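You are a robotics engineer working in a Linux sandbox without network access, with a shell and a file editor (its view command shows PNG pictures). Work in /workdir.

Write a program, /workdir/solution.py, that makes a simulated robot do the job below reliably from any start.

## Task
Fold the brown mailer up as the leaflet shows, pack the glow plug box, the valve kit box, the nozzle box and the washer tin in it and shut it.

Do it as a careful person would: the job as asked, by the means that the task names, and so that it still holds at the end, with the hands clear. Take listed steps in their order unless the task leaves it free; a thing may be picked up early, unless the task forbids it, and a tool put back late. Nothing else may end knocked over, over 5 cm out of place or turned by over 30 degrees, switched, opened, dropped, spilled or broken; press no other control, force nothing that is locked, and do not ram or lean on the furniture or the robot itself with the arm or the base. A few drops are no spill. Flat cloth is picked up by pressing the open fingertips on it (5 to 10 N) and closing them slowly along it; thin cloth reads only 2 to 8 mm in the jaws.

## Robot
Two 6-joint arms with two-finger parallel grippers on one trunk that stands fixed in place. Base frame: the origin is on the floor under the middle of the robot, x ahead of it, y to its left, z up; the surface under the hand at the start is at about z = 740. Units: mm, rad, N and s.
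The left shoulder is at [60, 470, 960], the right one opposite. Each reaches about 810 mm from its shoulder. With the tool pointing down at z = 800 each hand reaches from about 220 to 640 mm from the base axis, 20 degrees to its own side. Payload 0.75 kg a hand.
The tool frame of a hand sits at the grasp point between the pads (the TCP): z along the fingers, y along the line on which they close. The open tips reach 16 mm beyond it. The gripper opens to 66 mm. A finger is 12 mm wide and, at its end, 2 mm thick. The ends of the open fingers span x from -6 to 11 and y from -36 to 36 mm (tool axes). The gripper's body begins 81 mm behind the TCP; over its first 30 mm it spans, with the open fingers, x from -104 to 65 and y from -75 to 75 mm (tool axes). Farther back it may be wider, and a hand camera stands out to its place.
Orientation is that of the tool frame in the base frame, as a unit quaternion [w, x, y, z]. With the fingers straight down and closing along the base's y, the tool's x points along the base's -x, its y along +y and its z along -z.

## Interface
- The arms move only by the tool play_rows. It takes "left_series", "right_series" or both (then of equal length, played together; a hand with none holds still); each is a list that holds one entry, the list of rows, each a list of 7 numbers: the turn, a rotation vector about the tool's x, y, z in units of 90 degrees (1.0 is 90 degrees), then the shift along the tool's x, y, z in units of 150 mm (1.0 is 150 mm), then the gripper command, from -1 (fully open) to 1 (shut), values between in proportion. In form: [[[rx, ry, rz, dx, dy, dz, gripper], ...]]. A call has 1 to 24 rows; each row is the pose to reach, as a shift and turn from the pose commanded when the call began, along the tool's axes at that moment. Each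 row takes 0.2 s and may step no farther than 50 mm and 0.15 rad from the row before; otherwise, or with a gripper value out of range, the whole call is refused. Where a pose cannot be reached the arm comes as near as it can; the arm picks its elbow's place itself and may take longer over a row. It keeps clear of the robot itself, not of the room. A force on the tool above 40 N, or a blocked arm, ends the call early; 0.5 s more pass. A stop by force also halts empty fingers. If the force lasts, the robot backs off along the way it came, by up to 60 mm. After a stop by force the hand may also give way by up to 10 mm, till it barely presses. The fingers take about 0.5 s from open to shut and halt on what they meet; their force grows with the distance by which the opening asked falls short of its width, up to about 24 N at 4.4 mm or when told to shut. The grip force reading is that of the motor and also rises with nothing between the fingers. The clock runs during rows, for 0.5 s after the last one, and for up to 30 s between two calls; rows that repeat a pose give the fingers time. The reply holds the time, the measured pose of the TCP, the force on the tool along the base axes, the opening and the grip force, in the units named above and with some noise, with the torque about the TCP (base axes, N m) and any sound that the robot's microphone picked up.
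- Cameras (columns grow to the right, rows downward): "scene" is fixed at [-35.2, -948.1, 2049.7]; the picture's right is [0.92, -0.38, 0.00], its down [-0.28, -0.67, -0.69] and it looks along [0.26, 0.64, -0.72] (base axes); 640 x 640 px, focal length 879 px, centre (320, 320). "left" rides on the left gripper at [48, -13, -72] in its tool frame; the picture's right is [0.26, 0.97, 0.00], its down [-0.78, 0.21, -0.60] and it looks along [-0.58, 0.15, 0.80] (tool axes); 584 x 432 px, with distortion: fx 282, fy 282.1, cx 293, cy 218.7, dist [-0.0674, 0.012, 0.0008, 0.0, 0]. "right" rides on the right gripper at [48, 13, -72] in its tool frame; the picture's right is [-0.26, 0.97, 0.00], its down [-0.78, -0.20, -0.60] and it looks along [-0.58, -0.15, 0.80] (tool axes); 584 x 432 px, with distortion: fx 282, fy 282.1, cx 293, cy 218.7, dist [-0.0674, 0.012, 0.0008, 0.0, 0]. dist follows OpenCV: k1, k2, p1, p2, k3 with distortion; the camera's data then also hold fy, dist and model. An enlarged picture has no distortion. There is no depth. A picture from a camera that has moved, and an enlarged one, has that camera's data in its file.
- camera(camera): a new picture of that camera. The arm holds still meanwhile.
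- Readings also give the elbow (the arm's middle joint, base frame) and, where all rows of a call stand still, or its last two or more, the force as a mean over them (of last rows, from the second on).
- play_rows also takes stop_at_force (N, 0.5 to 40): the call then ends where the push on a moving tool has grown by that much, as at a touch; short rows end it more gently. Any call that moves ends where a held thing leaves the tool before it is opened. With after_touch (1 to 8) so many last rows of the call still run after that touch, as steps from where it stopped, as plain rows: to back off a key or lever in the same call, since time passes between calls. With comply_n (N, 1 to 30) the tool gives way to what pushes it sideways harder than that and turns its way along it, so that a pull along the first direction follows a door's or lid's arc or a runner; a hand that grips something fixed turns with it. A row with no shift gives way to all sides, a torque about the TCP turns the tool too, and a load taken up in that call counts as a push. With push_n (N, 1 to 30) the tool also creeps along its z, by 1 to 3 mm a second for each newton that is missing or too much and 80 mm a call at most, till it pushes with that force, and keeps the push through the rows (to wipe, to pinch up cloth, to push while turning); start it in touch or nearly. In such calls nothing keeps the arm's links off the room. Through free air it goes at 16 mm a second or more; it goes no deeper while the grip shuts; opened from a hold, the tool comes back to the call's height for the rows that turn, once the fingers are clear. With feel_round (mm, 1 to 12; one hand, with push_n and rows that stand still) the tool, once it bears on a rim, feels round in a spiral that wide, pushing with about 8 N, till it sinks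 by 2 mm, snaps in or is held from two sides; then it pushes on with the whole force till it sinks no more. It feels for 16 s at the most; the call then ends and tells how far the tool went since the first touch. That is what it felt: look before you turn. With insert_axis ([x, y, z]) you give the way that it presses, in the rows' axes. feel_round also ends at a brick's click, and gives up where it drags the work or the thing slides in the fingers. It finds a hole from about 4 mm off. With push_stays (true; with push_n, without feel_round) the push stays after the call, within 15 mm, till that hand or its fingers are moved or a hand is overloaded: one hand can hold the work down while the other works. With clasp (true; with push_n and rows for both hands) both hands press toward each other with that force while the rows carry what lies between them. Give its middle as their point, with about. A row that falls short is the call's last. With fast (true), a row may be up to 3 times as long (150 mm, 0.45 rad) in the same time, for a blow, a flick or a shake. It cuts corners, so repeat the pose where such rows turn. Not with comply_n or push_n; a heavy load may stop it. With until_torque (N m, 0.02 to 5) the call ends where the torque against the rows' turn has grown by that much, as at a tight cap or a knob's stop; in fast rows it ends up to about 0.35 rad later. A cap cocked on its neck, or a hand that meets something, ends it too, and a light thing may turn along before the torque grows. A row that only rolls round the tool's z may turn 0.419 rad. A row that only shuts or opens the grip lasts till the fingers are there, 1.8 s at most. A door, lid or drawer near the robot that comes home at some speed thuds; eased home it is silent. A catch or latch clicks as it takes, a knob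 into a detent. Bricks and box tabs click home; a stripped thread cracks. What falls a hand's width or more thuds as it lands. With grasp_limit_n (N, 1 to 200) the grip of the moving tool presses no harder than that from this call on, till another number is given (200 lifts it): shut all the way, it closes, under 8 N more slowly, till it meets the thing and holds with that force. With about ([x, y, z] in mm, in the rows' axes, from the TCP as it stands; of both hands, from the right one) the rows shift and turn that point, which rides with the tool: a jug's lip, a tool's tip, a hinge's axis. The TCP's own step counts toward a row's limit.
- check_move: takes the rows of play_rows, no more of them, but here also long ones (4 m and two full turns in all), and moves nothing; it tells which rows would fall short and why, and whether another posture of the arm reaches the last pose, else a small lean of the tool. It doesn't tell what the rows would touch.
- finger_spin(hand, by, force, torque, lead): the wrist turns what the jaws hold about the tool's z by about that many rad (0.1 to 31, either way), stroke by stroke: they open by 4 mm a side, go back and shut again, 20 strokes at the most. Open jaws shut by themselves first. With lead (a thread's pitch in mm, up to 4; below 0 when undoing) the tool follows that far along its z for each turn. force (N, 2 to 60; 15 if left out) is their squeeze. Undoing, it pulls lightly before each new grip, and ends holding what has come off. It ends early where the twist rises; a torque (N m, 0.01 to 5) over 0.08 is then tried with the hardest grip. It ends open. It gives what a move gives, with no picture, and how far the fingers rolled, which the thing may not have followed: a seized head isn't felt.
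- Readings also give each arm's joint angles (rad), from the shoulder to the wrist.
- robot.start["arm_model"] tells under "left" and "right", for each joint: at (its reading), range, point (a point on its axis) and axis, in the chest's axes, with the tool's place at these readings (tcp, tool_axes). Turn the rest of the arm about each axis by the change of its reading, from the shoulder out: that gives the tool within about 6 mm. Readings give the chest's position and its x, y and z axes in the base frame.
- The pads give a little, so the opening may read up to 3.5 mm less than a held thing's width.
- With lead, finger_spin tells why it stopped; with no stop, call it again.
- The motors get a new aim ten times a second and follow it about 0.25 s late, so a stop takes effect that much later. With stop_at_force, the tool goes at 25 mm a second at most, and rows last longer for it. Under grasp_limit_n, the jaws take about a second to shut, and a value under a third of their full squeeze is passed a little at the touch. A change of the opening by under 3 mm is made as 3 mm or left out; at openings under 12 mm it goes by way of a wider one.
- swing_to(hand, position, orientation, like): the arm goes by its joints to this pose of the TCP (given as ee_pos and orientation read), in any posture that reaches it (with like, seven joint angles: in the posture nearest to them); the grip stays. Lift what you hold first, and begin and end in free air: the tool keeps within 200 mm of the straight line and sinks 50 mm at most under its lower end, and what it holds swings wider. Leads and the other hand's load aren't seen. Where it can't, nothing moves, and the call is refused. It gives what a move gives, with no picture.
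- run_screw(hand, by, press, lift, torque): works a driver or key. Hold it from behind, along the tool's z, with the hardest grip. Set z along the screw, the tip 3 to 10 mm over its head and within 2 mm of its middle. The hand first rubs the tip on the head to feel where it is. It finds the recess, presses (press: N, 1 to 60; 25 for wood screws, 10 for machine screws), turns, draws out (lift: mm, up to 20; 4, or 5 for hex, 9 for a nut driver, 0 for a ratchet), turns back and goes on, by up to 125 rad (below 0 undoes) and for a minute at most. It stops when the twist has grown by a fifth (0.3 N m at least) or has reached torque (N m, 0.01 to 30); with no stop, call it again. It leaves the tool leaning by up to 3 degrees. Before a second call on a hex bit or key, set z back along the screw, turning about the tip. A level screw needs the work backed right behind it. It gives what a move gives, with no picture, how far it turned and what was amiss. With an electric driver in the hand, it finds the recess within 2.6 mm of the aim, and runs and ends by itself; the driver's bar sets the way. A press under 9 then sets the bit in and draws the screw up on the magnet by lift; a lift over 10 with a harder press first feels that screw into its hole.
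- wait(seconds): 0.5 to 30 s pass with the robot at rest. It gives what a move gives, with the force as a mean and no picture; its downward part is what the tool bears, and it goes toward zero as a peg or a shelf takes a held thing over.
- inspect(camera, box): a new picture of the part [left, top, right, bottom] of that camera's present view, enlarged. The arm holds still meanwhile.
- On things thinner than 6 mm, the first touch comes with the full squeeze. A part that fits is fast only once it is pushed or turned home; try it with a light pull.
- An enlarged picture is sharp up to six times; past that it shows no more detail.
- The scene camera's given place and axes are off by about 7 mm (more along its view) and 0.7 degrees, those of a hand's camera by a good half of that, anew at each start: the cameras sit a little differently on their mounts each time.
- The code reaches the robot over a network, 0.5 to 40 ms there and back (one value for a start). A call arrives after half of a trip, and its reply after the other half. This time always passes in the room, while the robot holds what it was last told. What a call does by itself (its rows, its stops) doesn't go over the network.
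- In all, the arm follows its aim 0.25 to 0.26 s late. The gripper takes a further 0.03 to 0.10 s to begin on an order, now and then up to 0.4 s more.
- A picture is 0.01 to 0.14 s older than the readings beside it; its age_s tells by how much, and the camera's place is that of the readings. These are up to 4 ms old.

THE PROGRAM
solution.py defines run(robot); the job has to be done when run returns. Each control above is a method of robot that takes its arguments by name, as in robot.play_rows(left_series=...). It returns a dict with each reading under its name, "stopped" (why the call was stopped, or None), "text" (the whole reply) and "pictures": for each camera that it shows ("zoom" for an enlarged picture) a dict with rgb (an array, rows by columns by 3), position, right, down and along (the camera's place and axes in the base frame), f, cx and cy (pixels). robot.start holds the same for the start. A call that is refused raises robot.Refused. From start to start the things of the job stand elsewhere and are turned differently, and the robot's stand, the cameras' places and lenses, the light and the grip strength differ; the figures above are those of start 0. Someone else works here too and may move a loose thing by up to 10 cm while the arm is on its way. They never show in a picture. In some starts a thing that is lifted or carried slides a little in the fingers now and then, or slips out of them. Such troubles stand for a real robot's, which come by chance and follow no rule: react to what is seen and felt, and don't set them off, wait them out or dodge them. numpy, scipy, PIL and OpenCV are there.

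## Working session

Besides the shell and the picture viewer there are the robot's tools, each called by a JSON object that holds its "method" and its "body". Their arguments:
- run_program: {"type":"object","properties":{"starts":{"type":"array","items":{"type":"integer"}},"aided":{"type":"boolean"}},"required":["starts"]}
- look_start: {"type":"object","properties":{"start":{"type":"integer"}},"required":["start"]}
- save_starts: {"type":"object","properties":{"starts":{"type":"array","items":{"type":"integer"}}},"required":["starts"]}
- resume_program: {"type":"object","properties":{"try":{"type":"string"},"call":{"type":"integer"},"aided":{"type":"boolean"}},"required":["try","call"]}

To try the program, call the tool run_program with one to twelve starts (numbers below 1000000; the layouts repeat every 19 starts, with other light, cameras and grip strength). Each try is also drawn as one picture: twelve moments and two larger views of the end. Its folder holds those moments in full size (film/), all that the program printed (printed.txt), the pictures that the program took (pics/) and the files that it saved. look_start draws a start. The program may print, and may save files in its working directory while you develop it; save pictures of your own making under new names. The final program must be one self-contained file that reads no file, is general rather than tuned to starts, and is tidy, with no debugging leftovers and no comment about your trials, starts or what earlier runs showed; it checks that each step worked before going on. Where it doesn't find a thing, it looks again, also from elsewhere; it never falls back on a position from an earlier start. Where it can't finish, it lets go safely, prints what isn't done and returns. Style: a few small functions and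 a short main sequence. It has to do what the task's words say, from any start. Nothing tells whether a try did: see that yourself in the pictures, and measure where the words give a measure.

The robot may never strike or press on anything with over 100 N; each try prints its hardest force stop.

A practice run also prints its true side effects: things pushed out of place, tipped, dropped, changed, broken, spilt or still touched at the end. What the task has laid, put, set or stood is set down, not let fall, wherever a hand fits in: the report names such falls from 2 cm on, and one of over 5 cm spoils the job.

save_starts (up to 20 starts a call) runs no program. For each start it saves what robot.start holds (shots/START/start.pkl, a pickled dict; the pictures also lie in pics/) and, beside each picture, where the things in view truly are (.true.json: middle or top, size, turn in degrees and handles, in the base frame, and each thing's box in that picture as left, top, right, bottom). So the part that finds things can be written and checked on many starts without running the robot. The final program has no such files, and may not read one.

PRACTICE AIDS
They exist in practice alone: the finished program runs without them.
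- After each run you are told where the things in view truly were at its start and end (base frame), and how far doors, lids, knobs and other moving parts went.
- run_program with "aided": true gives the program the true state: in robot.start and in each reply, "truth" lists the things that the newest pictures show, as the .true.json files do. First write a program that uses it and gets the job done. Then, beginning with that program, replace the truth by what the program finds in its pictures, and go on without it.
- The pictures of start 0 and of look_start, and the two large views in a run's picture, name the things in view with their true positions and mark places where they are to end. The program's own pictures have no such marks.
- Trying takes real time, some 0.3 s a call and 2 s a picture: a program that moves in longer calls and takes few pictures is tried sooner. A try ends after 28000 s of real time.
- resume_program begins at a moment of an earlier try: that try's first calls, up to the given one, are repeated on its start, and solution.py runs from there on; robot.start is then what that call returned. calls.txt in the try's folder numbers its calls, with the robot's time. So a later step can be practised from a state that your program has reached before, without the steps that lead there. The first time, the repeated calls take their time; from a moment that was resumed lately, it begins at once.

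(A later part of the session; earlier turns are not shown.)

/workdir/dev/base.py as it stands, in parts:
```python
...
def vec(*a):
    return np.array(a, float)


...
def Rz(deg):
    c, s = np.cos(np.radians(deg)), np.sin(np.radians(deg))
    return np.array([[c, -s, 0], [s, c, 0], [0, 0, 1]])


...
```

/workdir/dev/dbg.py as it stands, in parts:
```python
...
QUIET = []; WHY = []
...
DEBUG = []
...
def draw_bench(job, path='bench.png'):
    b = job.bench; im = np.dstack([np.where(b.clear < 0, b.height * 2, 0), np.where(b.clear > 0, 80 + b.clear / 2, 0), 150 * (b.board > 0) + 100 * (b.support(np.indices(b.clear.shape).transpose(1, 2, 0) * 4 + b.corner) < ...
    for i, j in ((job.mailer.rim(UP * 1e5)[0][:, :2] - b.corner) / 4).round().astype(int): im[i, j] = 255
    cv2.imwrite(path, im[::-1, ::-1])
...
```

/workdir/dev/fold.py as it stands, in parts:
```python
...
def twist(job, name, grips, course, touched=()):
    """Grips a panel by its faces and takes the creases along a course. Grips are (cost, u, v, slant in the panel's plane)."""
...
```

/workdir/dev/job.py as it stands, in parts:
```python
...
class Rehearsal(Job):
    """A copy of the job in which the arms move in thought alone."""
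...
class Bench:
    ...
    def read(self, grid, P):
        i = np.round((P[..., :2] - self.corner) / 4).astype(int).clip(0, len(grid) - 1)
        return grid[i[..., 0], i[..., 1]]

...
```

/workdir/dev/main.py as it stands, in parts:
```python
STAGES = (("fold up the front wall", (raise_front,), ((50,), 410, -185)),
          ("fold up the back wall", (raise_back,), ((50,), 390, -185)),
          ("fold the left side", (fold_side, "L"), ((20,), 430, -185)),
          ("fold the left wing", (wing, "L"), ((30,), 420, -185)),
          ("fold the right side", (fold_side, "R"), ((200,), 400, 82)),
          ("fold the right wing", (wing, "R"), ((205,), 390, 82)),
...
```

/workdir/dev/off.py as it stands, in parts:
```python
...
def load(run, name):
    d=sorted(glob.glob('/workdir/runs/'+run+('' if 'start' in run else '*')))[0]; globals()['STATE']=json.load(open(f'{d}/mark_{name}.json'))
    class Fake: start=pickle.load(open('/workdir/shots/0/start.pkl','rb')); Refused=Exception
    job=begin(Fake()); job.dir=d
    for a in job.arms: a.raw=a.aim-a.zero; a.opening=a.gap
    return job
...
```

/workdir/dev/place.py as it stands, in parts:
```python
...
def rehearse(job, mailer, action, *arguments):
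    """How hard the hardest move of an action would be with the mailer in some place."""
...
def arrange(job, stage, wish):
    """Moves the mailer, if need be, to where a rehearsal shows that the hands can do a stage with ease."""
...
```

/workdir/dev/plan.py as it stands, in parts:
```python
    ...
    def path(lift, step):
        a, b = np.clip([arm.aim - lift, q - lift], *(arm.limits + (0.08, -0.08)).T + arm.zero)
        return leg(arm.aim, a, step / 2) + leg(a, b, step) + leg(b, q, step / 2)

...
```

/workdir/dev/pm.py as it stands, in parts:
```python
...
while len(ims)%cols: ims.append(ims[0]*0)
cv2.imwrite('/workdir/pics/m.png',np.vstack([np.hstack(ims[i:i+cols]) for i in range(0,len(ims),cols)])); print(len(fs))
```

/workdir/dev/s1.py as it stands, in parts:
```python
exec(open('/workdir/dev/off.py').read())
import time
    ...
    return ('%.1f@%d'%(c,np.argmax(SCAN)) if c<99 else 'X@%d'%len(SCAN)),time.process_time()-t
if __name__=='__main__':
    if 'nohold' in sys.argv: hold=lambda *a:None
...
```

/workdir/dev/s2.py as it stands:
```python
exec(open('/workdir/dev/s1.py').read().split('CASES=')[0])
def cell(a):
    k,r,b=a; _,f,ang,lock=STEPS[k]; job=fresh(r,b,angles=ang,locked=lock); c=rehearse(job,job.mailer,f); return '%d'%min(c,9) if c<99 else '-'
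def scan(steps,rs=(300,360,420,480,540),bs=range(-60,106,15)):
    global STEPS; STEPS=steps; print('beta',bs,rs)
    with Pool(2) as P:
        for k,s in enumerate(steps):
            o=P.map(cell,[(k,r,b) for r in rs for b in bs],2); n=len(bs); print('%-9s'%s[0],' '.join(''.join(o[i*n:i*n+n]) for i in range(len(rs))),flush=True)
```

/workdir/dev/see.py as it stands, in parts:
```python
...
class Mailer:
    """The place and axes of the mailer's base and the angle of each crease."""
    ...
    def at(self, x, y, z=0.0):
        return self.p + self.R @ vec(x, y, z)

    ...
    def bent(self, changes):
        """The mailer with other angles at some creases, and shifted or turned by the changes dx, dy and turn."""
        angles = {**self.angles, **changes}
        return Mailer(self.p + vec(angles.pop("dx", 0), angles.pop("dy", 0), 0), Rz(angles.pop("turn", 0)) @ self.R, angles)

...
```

```bash
cd /workdir/dev; cat > s6.py <<'E'
exec(open('/workdir/dev/off.py').read())
import time, io, contextlib
from multiprocessing import Pool
survey=lambda *a:None
def log(*a):
    if not QUIET and a[0] in SHOW: print('  ',*a)
SHOW=('here','there','way') if 'v' in sys.argv else ()
def one(run):
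    out=io.StringIO()
    with contextlib.redirect_stdout(out):
        job=load(run,'cal'); job=Rehearsal(job,job.mailer); print(run,end=': '); ims=[]
        for k,(task,stage,wish) in enumerate(STAGES):
            t=time.process_time(); job.costs=[0]; m0=job.mailer
            if k==0: draw_bench(job,'/tmp/b%s.png'%run); ims.append(cv2.imread('/tmp/b%s.png'%run))
            try: arrange(job,stage,wish); moved=np.linalg.norm(job.mailer.at(99,0)-m0.at(99,0))>3; stage[0](job,*stage[1:])
            except Failed as e: print(k,'FAILED',e); break
            d=job.mailer.p-job.left.points[1]
            print('[%d %s%.1f %ds]'%(k,moved*('(%d,%d) r%d b%d '%(*job.mailer.p[:2],np.hypot(*d[:2]),(job.mailer.bearing-np.degrees(np.arctan2(d[1],d[0]))+60)%360-60)),max(job.costs),time.process_time()-t),end=' ')
            if k in (0,1,2,4): draw_bench(job,'/tmp/b%s.png'%run); ims.append(cv2.imread('/tmp/b%s.png'%run))
    return out.getvalue(), np.hstack([i[30:200,20:230] for i in (ims+[ims[0]*0]*5)[:5]])
if __name__=='__main__':
    runs=[os.path.basename(d) for a in sys.argv[1:] if a!='v' for d in sorted(glob.glob('/workdir/runs/'+a))]; ims=[]
    with Pool(2) as P:
        for o,im in P.imap(one,runs): print(re.sub(' +',' ',o),flush=True); ims.append(im)
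    cv2.imwrite('/workdir/pics/m.png',np.vstack(ims))
E
time python3 s6.py '069*'
```

```text
multiprocessing.pool.RemoteTraceback: 
"""
Traceback (most recent call last):
  File "/workdir/dev/s6.py", line 18, in one
    print('[%d %s%.1f %ds]'%(k,moved*('(%d,%d) r%d b%d '%(*job.mailer.p[:2],np.hypot(*d[:2]),(job.mailer.bearing-np.degrees(np.arctan2(d[1],d[0]))+60)%360-60)),max(job.costs),time.process_time()-t),end=' ')
                               ~~~~~^^~~~~~~~~~~~~~~~~~~~~~~~~~~~~~~~~~~~~~~~~~~~~~~~~~~~~~~~~~~~~~~~~~~~~~~~~~~~~~~~~~~~~~~~~~~~~~~~~~~~~~~~~~~~~~~~~~~~~~~~~~
TypeError: can't multiply sequence by non-int of type 'numpy.bool'
"""

The above exception was the direct cause of the following exception:

Traceback (most recent call last):
  File "/workdir/dev/s6.py", line 24, in <module>
    for o,im in P.imap(one,runs): print(re.sub(' +',' ',o),flush=True); ims.append(im)
                ~~~~~~^^^^^^^^^^
TypeError: can't multiply sequence by non-int of type 'numpy.bool'

real	0m5.223s
user	0m8.806s
sys	0m1.050s
```

```bash
cd /workdir/dev; sed -i 's/%(k,moved\*/%(k,int(moved)*/' s6.py; time python3 s6.py '069*' 2>&1 | tail -12
```

```text
FileNotFoundError: [Errno 2] No such file or directory: '/workdir/runs/069_start4/mark_cal.json'
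"""

The above exception was the direct cause of the following exception:

Traceback (most recent call last):
  File "/workdir/dev/s6.py", line 24, in <module>
    for o,im in P.imap(one,runs): print(re.sub(' +',' ',o),flush=True); ims.append(im)
                ~~~~~~^^^^^^^^^^
FileNotFoundError: [Errno 2] No such file or directory: '/workdir/runs/069_start4/mark_cal.json'
real	1m30.610s
user	2m26.652s
sys	0m29.881s
```

```bash
cd /workdir/dev; sed -i "s#for d in sorted(glob.glob('/workdir/runs/'+a))\]#for d in sorted(glob.glob('/workdir/runs/'+a)) if os.path.exists(d+'/mark_cal.json')]#" s6.py; time python3 s6.py '069*' 2>&1 | tail -12
```

```text
069_start11: [0 (384,156) r451 b56 0.6 5s] [1 (336,132) r436 b50 1.2 10s] 2 FAILED there is no place where the hands can do it

069_start12: 0 FAILED there is no place where the hands can do it

069_start13: [0 (384,324) r355 b33 0.9 7s] [1 1.6 6s] 2 FAILED there is no place where the hands can do it

069_start5: [0 1.8 2s] 1 FAILED there is no place where the hands can do it

069_start7: [0 (408,180) r453 b77 1.4 1s] [1 (348,180) r408 b50 1.3 6s] 2 FAILED there is no place where the hands can do it

real	2m31.977s
user	3m16.029s
sys	0m39.240s
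```

```bash
cd /workdir/dev; cp ../pics/m.png ../pics/m2.png; time python3 s6.py v '069_start7' 069_start12 2>&1 | cut -c1-170 | head -50
```

```text
069_start7: here [440.8 221.5 740. ] 37 inf [ 0.2 0.2 50.9] [Failed('the right hand cannot press on the mailer'), 4]
 way [408. 180. 740.] 37 0 0.0
 there 0.0 1.4272429337757022 [0.1 0.1 1.4 0.5] [Failed('the right hand cannot press on the mailer'), 4]
[0 (408,180) r453 b77 1.4 1s] here [408. 180. 740.] 37 inf [0.6 0.6] [Failed('the left hand has no way to get there'), 3]
 way [348. 180. 740.] 5 -32 0.0
 there 0.0 1.282317906780305 [0.4 0.4 0.4 0.7 1.3 1.2 0.6] [Failed('the left hand has no way to get there'), 3]
[1 (348,180) r408 b50 1.3 6s] here [348. 180. 740.] 5 inf [1.3 0.9] [Failed('the left hand has no way to get there'), 3]
 way [420. 216. 740.] -15 -20 0.0
 there 0.1 inf [0.3 0.8 0.5 5.8] [Failed('the left hand has no way to get there'), 5]
 way [456. 228. 740.] -10 -15 0.0
 there 0.1 inf [0.4 0.9 0.6] [Failed('the left hand cannot reach [426. 361. 755.]'), 4]
 way [420. 180. 740.] -20 -25 0.0
 there 0.1 inf [0.4 0.6 0.4 0.9] [Failed('the left hand has no way to get there'), 5]
 way [396. 192. 740.] -10 -15 0.0
 there 0.1 inf [0.4 0.8 0.6 5. ] [Failed('the left hand has no way to get there'), 5]
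 way [456. 192. 740.] -15 -20 0.0
 there 0.0 inf [0.5 0.6 0.4 0.9] [Failed('the left hand has no way to get there'), 5]
 way [420. 216. 740.] -5 -10 0.0
 there 0.1 inf [0.3 1.1 0.6] [Failed('the left hand has no way to get there'), 4]
 way [444. 240. 740.] -20 -25 0.0
 there 0.1 inf [0.3 0.8 0.7 3.7] [Failed('the left hand has no way to get there'), 5]
 way [444. 204. 740.] -25 -30 0.0
 there 0.1 inf [0.3 0.6 0.4 0.8] [Failed('the left hand has no way to get there'), 5]
 way [432. 216. 740.] 0 -5 0.0
 there 0.0 inf [0.4 1.1 0.6] [Failed('the left hand has no way to get there'), 4]
 way [384. 228. 740.] -15 -20 0.0
 there 0.2 inf [0.3 0.9 0.9] [Failed('the left hand has no way to get there'), 4]
 way [492. 216. 740.] -10 -15 0.0
 there 0.0 inf [0.6 0.8 0.4 0.9] [Failed('the left hand has no way to get there'), 5]
 way [396. 204. 740.] 0 -5 0.0
 there 0.1 inf [0.3 1.1 0.7] [Failed('the left hand has no way to get there'), 4]
 way [480. 252. 740.] -15 -20 0.0
 there 0.1 inf [0.4 0.9 0.8] [Failed('the left hand cannot reach [463. 389. 755.]'), 4]
 way [432. 240. 740.] -30 -35 0.0
 there 0.2 inf [0.3 0.8 0.5 1.4] [Failed('the left hand has no way to get there'), 5]
 way [480. 216. 740.] -20 -25 0.0
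 there 0.1 inf [0.3 0.7 0.4 0.8] [Failed('the left hand has no way to get there'), 5]
 way [468. 228. 740.] 0 -5 0.0
 there 0.0 inf [0.6 1.1] [Failed('the left hand cannot reach [491. 301. 758.]'), 3]
2 FAILED there is no place where the hands can do it

069_start12: here [480.2 336.5 740. ] -60 inf [ 0.3 0.3 52.6] [Failed('the right hand cannot press on the mailer'), 4]
 way [468. 312. 740.] -60 0 0.0
 there 0.0 inf [ 0.3 0.3 50.4] [Failed('the right hand cannot press on the mailer'), 4]
 way [504. 300. 740.] -60 0 0.0
 there 0.0 inf [ 0.5 0.5 50.2] [Failed('the right hand cannot press on the mailer'), 4]
 way [516. 336. 740.] -60 0 0.0
 there 0.0 inf [ 0.5 0.5 99. ] [Failed('the right hand cannot press on the mailer'), 4]
0 FAILED there is no place where the hands can do it

real	1m3.779s
user	0m52.629s
sys	0m12.099s
```

View /workdir/pics/m2.png

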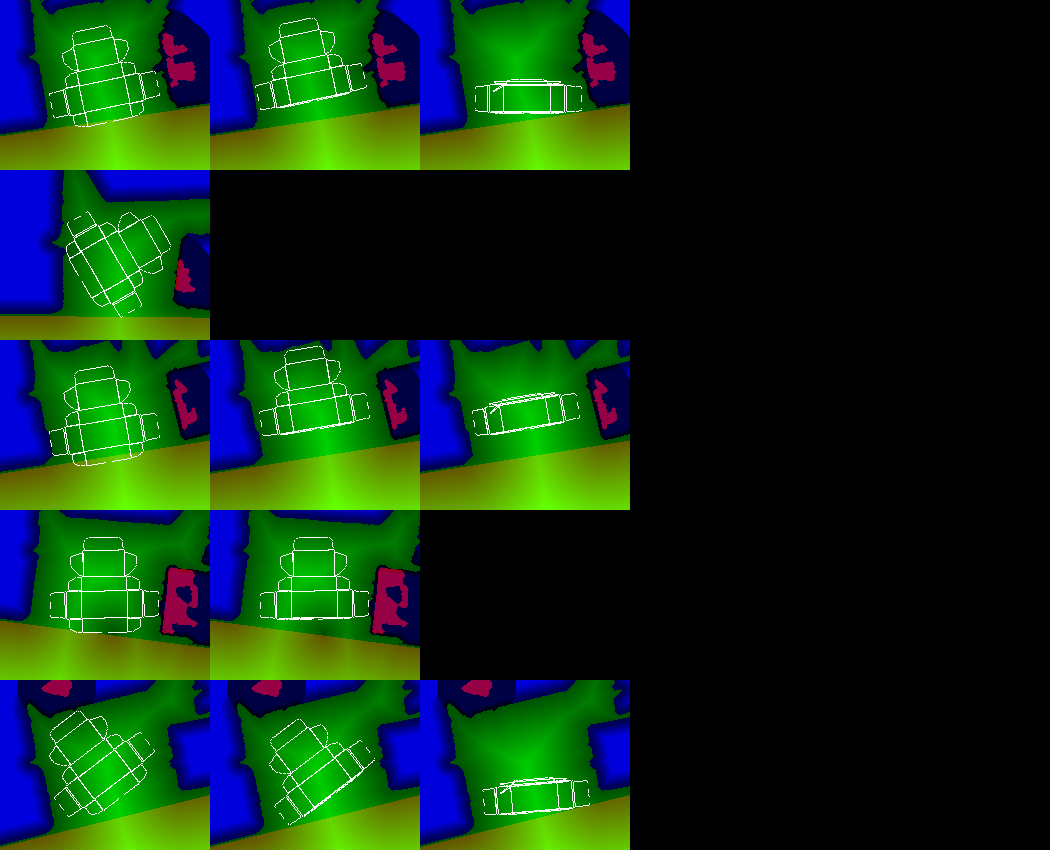

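```bash
cd /workdir/dev; cat > s7.py <<'E'
exec(open('/workdir/dev/s1.py').read().split('CASES=')[0])
DEBUG.append('loud')
j=load('069_start7','cal')
for x,y,b in ((420,216,-15),(444,204,-25)):
    j.mailer=Mailer(vec(x,y,740),Rz(b)).bent({'front':84,'back':84,'innerL':36,'back earL':30}); print(rehearse(j,j.mailer,fold_side,'L'),WHY)
E
python3 s7.py | sed -E 's/ +/ /g' | cut -c1-200 | grep -v thread
```

```text
choose 5.83 [37, 8, 16, 1]
 why [37, 8, 16, 1] 1 |room=5.1|||flap=0.4|flap=2.3|flap=3.1||
 why [37, 8, 16, 1] -1 ||||JUMP||||JUMP
 why (37, 8, 0, -1) 1 ||||JUMP||||JUMP[1.8 0.1 0.9 3. ]
 why (37, 8, 0, -1) -1 |||[ 1.9 -3. -0.9 -0.1]|JUMP||||JUMP[ 1.8 -3. -0.9 -0.1]
 why (37, 8, 0, 1) 1 ||||flap=1.5|flap=16.0|flap=16.0|flap=11.5|
 why (37, 8, 0, 1) -1 |||[ 1.8 -3. -0.9 3. ]|JUMP||||JUMP[ 1.8 -3. -0.9 3. ]
gripped 2
choose 6 None
 why (-11, 8, 0, -1) 1 ||||JUMP[ 1.9 0. 0.8 -3.1]|wingL=0.5|lid=0.7|lid=1.2|lid=0.7|lid=0.6|wingL=0.5
 why (-11, 8, 0, -1) -1 ||||[ 1.9 -3.1 -0.8 0. ]|JUMP|||||
 why (-11, 8, 0, 1) 1 ||||wingL=2.8|wingL=9.0|wingL=16.0|lid=16.0|lid=16.0|lid=16.0|wingL=12.1
 why (-11, 8, 0, 1) -1 ||||JUMP[ 1.8 -3.1 -0.8 -3.1]|JUMP|||||
inf [Failed('the left hand has no way to get there'), 5]
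choose 0.82 [37, 32, 16, 1]
gripped 2
choose 6 None
 why (-11, 8, 0, -1) 1 |||||JUMP[ 1.7 -0.3 0.9 -3. ]wingL=0.5|lid=0.7|lid=1.2|lid=0.7|lid=0.6|wingL=0.5
 why (-11, 8, 0, -1) -1 ||||[ 1.6 -3.1 -0.9 -0.1]|JUMP|||||
 why (-11, 8, 0, 1) 1 ||||wingL=2.8|wingL=9.0|wingL=16.0|lid=16.0|lid=16.0|lid=16.0|wingL=12.1
 why (-11, 8, 0, 1) -1 ||||[ 1.6 -3.1 -0.9 3. ]|JUMP[ 1.6 2.9 -0.9 -3. ]|||||[ 1.6 2.8 -0.9 -2.9]
inf [Failed('the left hand has no way to get there'), 5]
```

```bash
cd /workdir/dev; cat >> s7.py <<'E'
E
sed -i "s/^DEBUG.append('loud')/DEBUG += ['loud','q']; exec(open('plan.py').read().replace('[o[1:] for o in sorted(options)[:2]]','[o[1:] for o in options if o[2]==32 and o[3] in (8,16,24) and o[4]==1]'))/; s/((420,216,-15),(444,204,-25))/((444,204,-25),)/" s7.py; python3 s7.py | sed -E 's/ +/ /g' | cut -c1-400 | grep -v -E 'thread|\) -1 '
```

```text
choose 0.82 [37, 32, 16, 1]
gripped 2
choose 6 None
 why (-11, 32, 8, 1) 1 [ 1.7 0.5 1.2 -0.6]|[ 1.8 0.6 0.9 -0.7]|[ 1.8 0.6 0.9 -0.7]|[ 1.8 0.4 0.8 -0.5]|[ 1.9 0. 0.7 -0.2]|[ 1.9 -0.3 0.7 0.2]wingL=3.4|[ 1.9 -0.7 0.7 0.6]lid=3.6|[ 1.9 -0.9 0.9 0.8]front=6.3|[ 1.9 -0.9 0.9 0.7]lid=3.7|[ 1.9 -0.8 0.9 0.7]lid=3.9|[ 1.9 -0.4 0.7 0.3]lid=3.3
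 why (-11, 32, 16, 1) 1 [ 1.9 0.6 1. -0.8]|[ 1.9 0.8 0.8 -0.9]|[ 1.9 0.8 0.8 -0.8]|[ 2. 0.5 0.6 -0.6]|[ 2. 0.1 0.5 -0.2]|[ 2. -0.4 0.4 0.3]|[ 2. -0.9 0.6 0.8]|[ 2. -1.2 0.8 1. ]front/f=12.7|[ 2. -1.1 0.7 0.9]front=1.5|[ 2. -1. 0.7 0.9]|[ 2. -0.6 0.5 0.5]
 why (-11, 32, 24, 1) 1 [ 2.1 0.8 0.9 -0.9]|[ 2. 1. 0.6 -1.1]|[ 2. 1. 0.6 -1.1]|[ 2.1 0.8 0.4 -0.9]|[ 2.1 0.3 0.2 -0.4]|[ 2.1 -0.8 0.3 0.6]|[ 2.1 -1.3 0.4 1.1]|[ 2.1 -1.4 0.7 1.3]front/f=14.0|[ 2.1 -1.4 0.6 1.2]front=1.5|[ 2.1 -1.3 0.6 1.1]front/f=0.4|[ 2.1 -0.9 0.3 0.8]
inf [Failed('the left hand has no way to get there'), 5]
```

```bash
cd /workdir/dev; cat > s5.py <<'E'
exec(open('/workdir/dev/s2.py').read())
e='back earL'; t=['back','wingL']
def tw(a0,a1): return ('%d-%d'%(a0,a1),lambda j:twist(j,e,[(abs(s+37)/50,22,-3,s) for s in range(-60,-9,7)],{'back':(0,95,46),e:(a0,a1,(a0+a1)/2)},t),{e:36,'front':84},[])
scan([tw(*a) for a in ((56,30),(56,56),(75,30),(75,55),(75,75),(56,80),(90,90))],rs=(340,400,460,500,540),bs=range(-45,91,15))
E
time python3 s5.py
```

```text
beta range(-45, 91, 15) (340, 400, 460, 500, 540)
56-30     -----30--- -----3001- ------311- ---------- ----------
56-56     ---------- ---------- ---------- ---------- ----------
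75-30     ---311---- ---------- ---------- ---------- ----------
75-55     ---------- ---------- ---------- ---------5 --------11
75-75     ---------- ---------- --------55 --------22 --------11
56-80     ---------- ---------- ---------- ---------- ----------
90-90     ---------- -------545 --------10 --------00 ---------0
real	0m21.723s
user	0m41.322s
sys	0m0.227s
```

```bash
cd /workdir/dev; wc -l *.py | tail -60; cat mk.sh fk.sh lg.sh
```

```text
    27 e7.py
    25 e8.py
    31 e9.py
    56 fake.py
   293 fold.py
    56 items.py
   192 job.py
    26 kin0.py
    88 lib0.py
    59 lid.py
     9 m1.py
    11 m10.py
    10 m11.py
     3 m12.py
     4 m13.py
     4 m14.py
    19 m15.py
     8 m16.py
     6 m17.py
    20 m2.py
     9 m3.py
    12 m4.py
    14 m5.py
     4 m6.py
     8 m7.py
    11 m8.py
    12 m9.py
    34 main.py
    15 maps.py
    18 maps2.py
    17 mont.py
    21 off.py
   225 old_fold.py
     7 ov.py
   132 pack.py
   115 place.py
   133 plan.py
     7 pm.py
    28 reh.py
    18 s1.py
     8 s2.py
    16 s3.py
     6 s4.py
     4 s5.py
    25 s6.py
     5 s7.py
   279 see.py
    84 sides.py
     4 t1.py
    18 t10.py
    19 t2.py
    18 t3.py
    30 t4.py
     6 t5.py
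    30 t6.py
    12 t7.py
     3 t8.py
     9 t9.py
    67 vis0.py
  3118 total
#!/bin/bash
# mk.sh main.py [run mark]
cd /workdir/dev; cat base.py see.py job.py plan.py fold.py sides.py items.py pack.py lid.py place.py main.py dbg.py $1 > /workdir/solution.py
if [ -n "$2" ]; then d=$(ls -d /workdir/runs/$2* | head -1); python3 -c "
import json; s=json.load(open('$d/mark_$3.json')); open('/workdir/solution.py','a').write('\nSTATE = %r\n'%s); print('$(basename $d)', s['n'])"; fi
python3 -m py_compile /workdir/solution.py; rm -rf /workdir/__pycache__
#!/bin/bash
cd /workdir/dev; python3 fake.py ${1:-0}; sed -E 's/ +/ /g; s/\[ /[/g' /tmp/fk/log.txt | grep -Ev "^(\{|look|go|cal)" | cut -c1-${2:-260}
#!/bin/bash
d=$(ls -d /workdir/runs/${1:-}* | tail -1); sed -E 's/ +/ /g; s/\[ /[/g; s/\.0([ ,)])/\1/g; s/\. / /g' $d/log.txt | cut -c1-${2:-150}
```

```bash
cd /workdir/dev; cat base.py job.py
```

```text
import re
from contextlib import suppress
from copy import copy
from itertools import product

import cv2
import numpy as np
from scipy import ndimage
from scipy.optimize import least_squares
from scipy.spatial.distance import cdist
from scipy.spatial.transform import Rotation, Slerp

TABLE, BOARD = 740.0, 752.0
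TIP = np.array([3.0, 0.0, 15.5])
UP = np.array([0.0, 0.0, 1.0])
REST = np.array([300.0, 440.0, 1020.0])
FINGER = np.array([[x, y, z] for z, xs, ys in ((0, (-6, 6), (0, 2.5)), (-70, (-28, 28), (0, 26))) for x in xs for y in ys], float)
DOWN = np.diag([-1.0, 1.0, -1.0])
GIVE = np.array([10.0, 3.35, 3.0, 15.0, 12.0, 70.0]) * 1e-3


class Failed(Exception):
    """A step that could not be done."""


def vec(*a):
    return np.array(a, float)


def turn(v):
    return Rotation.from_rotvec(v).as_matrix()


def rotvec(R):
    return Rotation.from_matrix(R).as_rotvec()


def Rz(deg):
    c, s = np.cos(np.radians(deg)), np.sin(np.radians(deg))
    return np.array([[c, -s, 0], [s, c, 0], [0, 0, 1]])


def Rx(deg):
    return Rz(deg)[[2, 0, 1]][:, [2, 0, 1]]


def Ry(deg):
    return Rz(deg)[[1, 2, 0]][:, [1, 2, 0]]


def cross(a, b):
    return a[..., [1, 2, 0]] * b[..., [2, 0, 1]] - a[..., [2, 0, 1]] * b[..., [1, 2, 0]]


class Arm:
    """One arm. Poses are those of the point between the fingertips, corrected by the joints' zero errors."""

    def __init__(self, name, start):
        model, six = start["arm_model"][name], [0, 1, 3, 4, 5, 6]
        chest = vec(*start["chest position"])
        self.name, self.side = name, 1 if name == "left" else -1
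        self.q0, self.limits = np.array(model["at"])[six], np.array(model["range"])[six]
        self.points, axes = np.array(model["point"])[six] + chest, np.array(model["axis"], float)[six]
        self.axes = axes / np.linalg.norm(axes, axis=1)[:, None]
        self.R0 = Rotation.from_matrix(np.array(model["tool_axes"]).T).as_matrix()
        self.p0 = np.array(model["tcp"]) + chest + self.R0 @ TIP
        self.zero, self.offset = np.zeros(6), np.zeros(3)
        tip, _, _, (_, shoulder, elbow, _, wrist, _) = self.chain(np.zeros(6))
        upper = elbow - shoulder
        self.wrist, self.links = tip - wrist, (np.linalg.norm(upper), np.linalg.norm(wrist - elbow), np.arctan2(upper[0], upper[2]))
        self.read(start)
        self.resync()
        view = View(start["pictures"][name])
        self.mount = self.lens = (self.R0.T @ (view.p - self.p0), self.R0.T @ view.R)

    def read(self, reply):
        R = Rotation.from_quat(np.roll(reply[self.name + "_orientation"], -1)).as_matrix()
        self.reply, self.tcp, self.opening = reply, (vec(*reply[self.name + "_ee_pos"]), R), reply[self.name + "_opening"]
        self.raw = self.solve(self.tcp[0] + R @ TIP + self.offset, R, np.delete(reply[self.name + "_joint angles"], 2))[0]

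    def resync(self):
        self.aim, self.load, self.gap, self.lean = self.q, np.zeros(3), self.opening, np.zeros(6)
        self.cmd = self.order(self.aim, self.load)

    @property
    def q(self):
        return self.raw + self.zero

    @property
    def pose(self):
        return self.chain(self.q)[:2]

    def chain(self, q):
        """Tip position, tool axes, joint axes and joint points."""
        R, t, axes, points = np.eye(3), np.zeros(3), [], []
        for E, axis, point in zip(turn(self.axes * (q - self.q0)[:, None]), self.axes, self.points):
            axes.append(R @ axis)
            points.append(R @ point + t)
            t, R = t + R @ (point - E @ point), R @ E
        return R @ self.p0 + t + self.offset, R @ self.R0, np.array(axes), np.array(points) + self.offset

    def eye(self, q):
        """Place and axes of the hand's camera."""
        p, R = self.chain(q)[:2]
        return p + R @ self.lens[0], R @ self.lens[1]

    def solve(self, p, R, q=None):
        """Joint angles for a pose or for many, with the wrist bent as in q, and the least room (rad) that they leave."""
        (x, y, z), (upper, fore, crook) = (p - R @ self.wrist - self.points[1] - self.offset).T, self.links
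        bend, s = (x * x + y * y + z * z - upper ** 2 - fore ** 2) / (2 * upper * fore), 1 if q is None or q[4] >= 0 else -1
        bearing, elbow = np.arctan2(y, x), np.arccos(np.clip(bend, -1, 1))
        rise = np.arctan2(np.hypot(x, y), z) - np.arctan2(fore * np.sin(elbow), upper + fore * np.cos(elbow))
        M = (turn(np.multiply.outer(-rise - elbow, (0, 1, 0))) @ turn(np.multiply.outer(-bearing, UP)) @ R).T
        q = vec(-self.side * bearing, rise - crook, elbow + crook, -self.side * np.arctan2(s * M[2, 1], s * M[2, 0]),
                s * np.arccos(np.clip(M[2, 2], -1, 1)), -self.side * np.arctan2(s * M[1, 2], -s * M[0, 2])).T
        low, high = self.limits.T + self.zero
        return q, np.minimum(np.minimum(q - low, high - q).min(-1), elbow - 0.2 + np.minimum(0, 1 - bend))

    def order(self, q, load):
        """The TCP pose to command so that the sagging, sticking joints end at q and press with load."""
        p, R, axes, points = self.chain(q)
        weight = lambda at, kg: -9.81e-3 * kg * cross(axes, at - points)[:, 2]
        torque = (weight((points[1] + points[2]) / 2, 0.8) * vec(0, 1, 0, 0, 0, 0)
                  + weight((points[2] + points[4]) / 2, 0.75) * vec(0, 1, 1, 0, 0, 0)
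                  + weight(p - R @ vec(13, 0, 130), 0.9) - cross(axes, p - points) @ load / 1000)
        sag = GIVE * torque + vec(0, -0.0037, 0, 0, -0.001, 0)
        friction = vec(4.6, 3 + 1.25 * abs(torque[1]), 7.6, 2, 2, 5) * 1e-3
        p, R = self.chain(q - self.zero - sag + friction * self.lean)[:2]
        return p - R @ TIP - self.offset, R


class Rig:
    """Both arms and the calls that move them."""

    def __init__(self, robot):
        self.robot, self.heard = robot, ""
        self.left, self.right = self.arms = [Arm(name, robot.start) for name in ("left", "right")]

    def take(self, reply):
        for arm in self.arms:
            arm.read(reply)
        self.heard += reply["text"]
        return reply

    def trace(self, arm, ways, step, q=None):
        """Joint angles, opening and load for each row along waypoints (position, axes, opening, load)."""
        q = arm.aim if q is None else q
        (p, R), gap, load, rows = arm.chain(q)[:2], arm.gap, arm.load, []
        for way in ways:
            p1, R1, gap1, load1 = [b if a is None else a for a, b in zip((*way, *[None] * 4), (p, R, gap, load))]
            d = rotvec(R.T @ R1)
            n = int(max(1, np.ceil(np.linalg.norm(p1 - p) / step), np.ceil(np.linalg.norm(d) / min(0.11, step / 90)),
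                        np.ceil(np.linalg.norm(load1 - load) / 8)))
            for f in np.arange(1, n + 1) / n:
                before, (q, room) = q, arm.solve(p + (p1 - p) * f, R @ turn(d * f), q)
                if room < 0.03 or np.abs(q - before).max() > 0.8:
                    raise Failed(f"the {arm.name} hand cannot reach {np.round(p1)}")
                rows.append((q, gap + (gap1 - gap) * f, load + (load1 - load) * f))
            p, R, gap, load = p1, R1, gap1, load1
        return rows

    def play(self, arm, rows, **options):
        """Runs rows of joint angles, opening and load."""
        while rows:
            (p0, R0), out = arm.cmd, []
            for q, arm.gap, arm.load in rows[:24]:
                arm.lean, arm.aim = np.clip(arm.lean + (q - arm.aim) / 0.002, -1, 1), q
                p, R = arm.cmd = arm.order(q, arm.load)
                out.append(np.r_[rotvec(R0.T @ R) / (np.pi / 2), R0.T @ (p - p0) / 150, np.clip(1 - arm.gap / 33, -1, 1)].tolist())
            reply = self.take(self.robot.play_rows(**{arm.name + "_series": [out]}, **options))
            let_slip = re.search(r"row (\d+).*left the tool", reply["stopped"] or "")
            if let_slip:
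                self.swing(arm, rows[int(let_slip[1]) - 1][0])
            elif reply["stopped"] or "out of reach" in reply["text"]:
                arm.resync()
                raise Failed(f"the {arm.name} hand was stopped ({reply['stopped'] or 'out of reach'})")
            rows = rows[int(let_slip[1]) - 1 if let_slip else 24:]

    def move(self, arm, *ways, step=30, rest=0, **options):
        rows = self.trace(arm, ways, step)
        self.play(arm, rows + rows[-1:] * rest, **options)

    def wait(self, seconds):
        self.take(self.robot.wait(seconds=seconds))

    def swing(self, arm, q):
        """Goes straight to joint angles. Unlike rows, this sets the commanded pose outright."""
        arm.lean, arm.aim, arm.load = np.sign(q - arm.q), q, np.zeros(3)
        p, R = arm.cmd = arm.order(q, arm.load)
        self.take(self.robot.swing_to(hand=arm.name, position=p.tolist(), like=np.insert(q, 2, 0).tolist(),
                                      orientation=np.roll(Rotation.from_matrix(R).as_quat(), 1).tolist()))


def hand(lean=0.0, toward=0.0, spin=0.0):
    """Tool axes: the body leans toward a bearing and, unleaned, the camera's side faces the bearing spin."""
    return turn(Rz(toward) @ vec(0, np.radians(lean), 0)) @ Rz(spin + 180) @ DOWN


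class Job(Rig):
    """The robot with what it knows of the mailer, the table and the things still to be packed."""

    real = True

    def __init__(self, robot):
        super().__init__(robot)
        self.mailer, self.bench, self.arm, self.locked, self.costs = None, None, self.left, [], []
        self.things, self.vacated, self.held = [Thing(*row) for row in THINGS], [], None

    def picture(self, arm):
        view = View(self.robot.camera(camera=arm.name)["pictures"][arm.name])
        R = view.R @ arm.mount[1].T
        arm.raw = arm.solve(view.p - R @ arm.mount[0] + arm.offset, R, arm.raw)[0]
        view.p, view.R = arm.eye(arm.q)
        view.hide_fingers(*arm.pose, arm.opening)
        return view

    def station(self, arm, target, R, distance):
        """The tip's place from which the camera has the target a little above the middle of its picture."""
        return target - R @ (arm.mount[0] + distance * arm.mount[1] @ vec(0, -0.17, 0.985))


class Rehearsal(Job):
    """A copy of the job in which the arms move in thought alone."""

    real = False

    def __init__(self, job, mailer):
        vars(self).update(vars(job), arms=[copy(arm) for arm in job.arms], mailer=mailer.bent({}), locked=list(job.locked), costs=[0])
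        self.arm, self.left, self.right = self.arms[0], *self.arms

    def play(self, arm, rows, **options):
        arm.aim, arm.gap, arm.load = rows[-1]
        arm.raw, arm.opening, self.heard = arm.aim - arm.zero, max(arm.gap, 2), "click"

    def swing(self, arm, q):
        self.play(arm, [(q, 66, np.zeros(3))])

    def wait(self, seconds):
        pass


def park(job, arm):
    q = arm.solve(REST * (1, arm.side, 1), hand(0, 0, 180))[0]
    if np.abs(q - arm.aim).max() > 0.02:
        if job.bench:
            go(job, arm, q)
        job.swing(arm, q)


def make_room(job, arm):
    park(job, job.right if arm is job.left else job.left)


def find_mailer(job):
    for arm in job.arms:
        park(job, arm)
    for _ in range(3):
        view = View(job.robot.camera(camera="scene")["pictures"]["scene"])
        rough = search(view, Mailer(None, None), (420, 100), 400, np.arange(-180, 180, 4.0))
        mailer, quality = fit(view, rough, {}, (8, 5, 3, 2), (30, 30, 0.1, 0.012, 0.012, 0.1))
        if quality > 0.45:
            job.mailer = Mailer(mailer.p, Rz(mailer.bearing))
            return
    raise Failed("the flat mailer was not found")


def solve_zeros(arm, sights, first):
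    """Fits the joints' zero errors and the mailer's place to the sights."""
    def model(x):
        return Mailer(first.p + vec(*x[6:8], 0) * 50, Rz(x[8] * 10) @ first.R, first.angles)

    def misses(x):
        mailer, out = model(x), [x]
        for raw, p, R in sights:
            p1, R1 = arm.eye(raw + x[:6] * 0.05)
            out += [(p1 + R1 @ p - mailer.at(50, 0)) / 0.8, rotvec(R1 @ R @ mailer.R.T) / 0.004]
        return np.concatenate(out)

    x = least_squares(misses, np.zeros(9), loss="soft_l1", f_scale=2).x
    arm.zero = x[:6] * 0.05
    return model(x), np.abs(misses(x)[9:]).max()


def outlooks(job, arm, count):
    """Joint angles from which the hand's camera sees the blank, as unlike each other as they can be."""
    found, target = [], job.mailer.at(50, 0)
    for lean, toward, spin, distance in product((0, 20, 38), range(0, 360, 45), range(0, 360, 20), (290, 380)):
        R = hand(lean, toward, spin)
        p = job.station(arm, target, R, distance)
        (q, room), body = arm.solve(p, R), p + BODY @ R.T
        if room > 0.15 and q[4] > 0.3 and p[2] > TABLE + 125 and 230 < body[:, 0].min() and body[:, 0].max() < target[0] + 170:
            found.append((q, distance))
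    chosen = []
    while found and len(chosen) < count:
        chosen.append(max(found, key=lambda f: min([np.linalg.norm(f[0] - q) for q in chosen or [arm.q]]) / f[1])[0])
    return sorted(chosen, key=lambda q: q[5])


def calibrate(job, arm):
    """Learns the arm's errors from pictures of the flat blank taken in several postures."""
    sights, views = [], []
    for q in outlooks(job, arm, 7):
        job.swing(arm, q)
        view = job.picture(arm)
        views.append((view, arm.raw))
        rough = search(view, job.mailer, job.mailer.p, 140, job.mailer.bearing + np.arange(-12, 13, 1.5))
        for reaches in ((24, 16, 10, 6, 4, 3, 2), (40, 30, 24, 16, 10, 6, 4, 3, 2)):
            seen, quality = fit(view, rough, {}, reaches, (20, 20, 15, 0.06, 0.06, 0.06))
            overlay(view, seen, '%03d' % job.robot.n)
            if quality > QMIN[0]:
                sights.append((arm.raw, view.R.T @ (seen.at(50, 0) - view.p), view.R.T @ seen.R))
                if len(sights) > 2:
                    with suppress(Failed):
                        fit_lens(arm, [v.picture for v, _ in views])
                job.mailer, worst = solve_zeros(arm, sights, job.mailer)
                log('cal', round(quality, 2), job.mailer.p, round(job.mailer.bearing, 1), round(worst, 1), arm.zero*1000)
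                break
        else: log('miss', round(quality, 2))
    arm.aim = arm.q
    park(job, arm); log('lens', arm.lens[0] - arm.mount[0])
    if len(sights) < 3:
        raise Failed(f"the {arm.name} hand's camera could not make out the flat mailer")
    for view, raw in views:
        view.p, view.R = arm.eye(raw + arm.zero)
    return [view for view, _ in views]


class Bench:
    """A map of the table round the flat blank: its near edge, how far each spot is from other things, and how high these may be."""

    def __init__(self, views, mailer):
        self.corner, seen, green, wood = mailer.p[:2] - 500, 1e-3, 0, 0
        for view in views:
            uv, middle = view.chart(mailer.p, 500, 4), view.chart(mailer.p, 50, 4)
            card = np.median(sample(view.rgb, middle)[sample(view.free, middle) > 0.99], 0)
            (r, g, b), free = np.log(sample(view.rgb, uv) / card + 1e-3).transpose(2, 0, 1), sample(view.free, uv) > 0.99
            seen = seen + free
            green = green + (free & (np.abs(g - r - 0.45) < 0.2) & (np.abs(b - g) < 0.15) & (g > -1.2))
            wood = wood + (free & (np.abs(g - r) < 0.12) & (np.abs(b - g) < 0.13) & (np.abs(g + 0.3) < 0.45))
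        blank, green = np.zeros(seen.shape, "u1"), ndimage.binary_opening(green / seen > 0.5)
        for _, _, _, outline in PANELS.values():
            cv2.fillConvexPoly(blank, np.round([(mailer.at(*p)[:2] - self.corner)[::-1] / 4 for p in outline]).astype("i4"), 1)
        near = ndimage.distance_transform_edt(1 - blank)
        bare = largest(ndimage.binary_fill_holes(ndimage.binary_closing(green | (blank > 0), iterations=3)))
        spots = np.argwhere(bare & green) * 4 + self.corner
        self.inward = min((Rz(a)[:2, 0] for a in np.arange(-40, 40, 0.5)), key=lambda n: np.ptp(np.percentile(spots @ n, [0.3, 4])))
        self.edge = np.percentile(spots @ self.inward, 0.3)
        things = ~bare & (self.support(np.indices(bare.shape).transpose(1, 2, 0) * 4 + self.corner) > 8)
        self.clear = 4 * (ndimage.distance_transform_edt(~things) - ndimage.distance_transform_edt(things))
        self.board = largest(ndimage.binary_opening(things & (wood / seen > 0.5) & (near < 40), iterations=2))
        self.height = np.where(ndimage.distance_transform_edt(~self.board) < 25, np.clip(-1.5 * self.clear, 12, 34), np.clip(25 - 1.3 * self.clear, 42, 110))

    def support(self, P):
        """How far in from the table's near edge points lie."""
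        return P[..., :2] @ self.inward - self.edge

    def read(self, grid, P):
        i = np.round((P[..., :2] - self.corner) / 4).astype(int).clip(0, len(grid) - 1)
        return grid[i[..., 0], i[..., 1]]

    def level(self, p):
        """Notes that nothing higher than the board lies round a place."""
        near = np.linalg.norm(np.indices(self.height.shape).transpose(1, 2, 0) * 4 + self.corner - p[:2], axis=2) < 110
        self.height[near] = 12

    def aside(self, P):
        """How far points lie from the things on the table and the robot's stand."""
        z = P[..., 2] - TABLE
        return np.minimum(np.maximum(P[..., 0] - 190, z - 92), np.maximum(self.read(self.clear, P), z - self.read(self.height, P)))

    def headroom(self, P):
        return np.minimum(P[..., 2] - TABLE, self.aside(P))


def get_ready(job):
    """Finds the blank, learns both arms' errors and maps the table."""
    find_mailer(job)
    views, place = calibrate(job, job.right), job.mailer.p
    more = calibrate(job, job.left)
    job.right.offset = job.mailer.p - place
    for view in views:
        view.p = view.p + job.right.offset
    job.bench = Bench(views + more, job.mailer)
```

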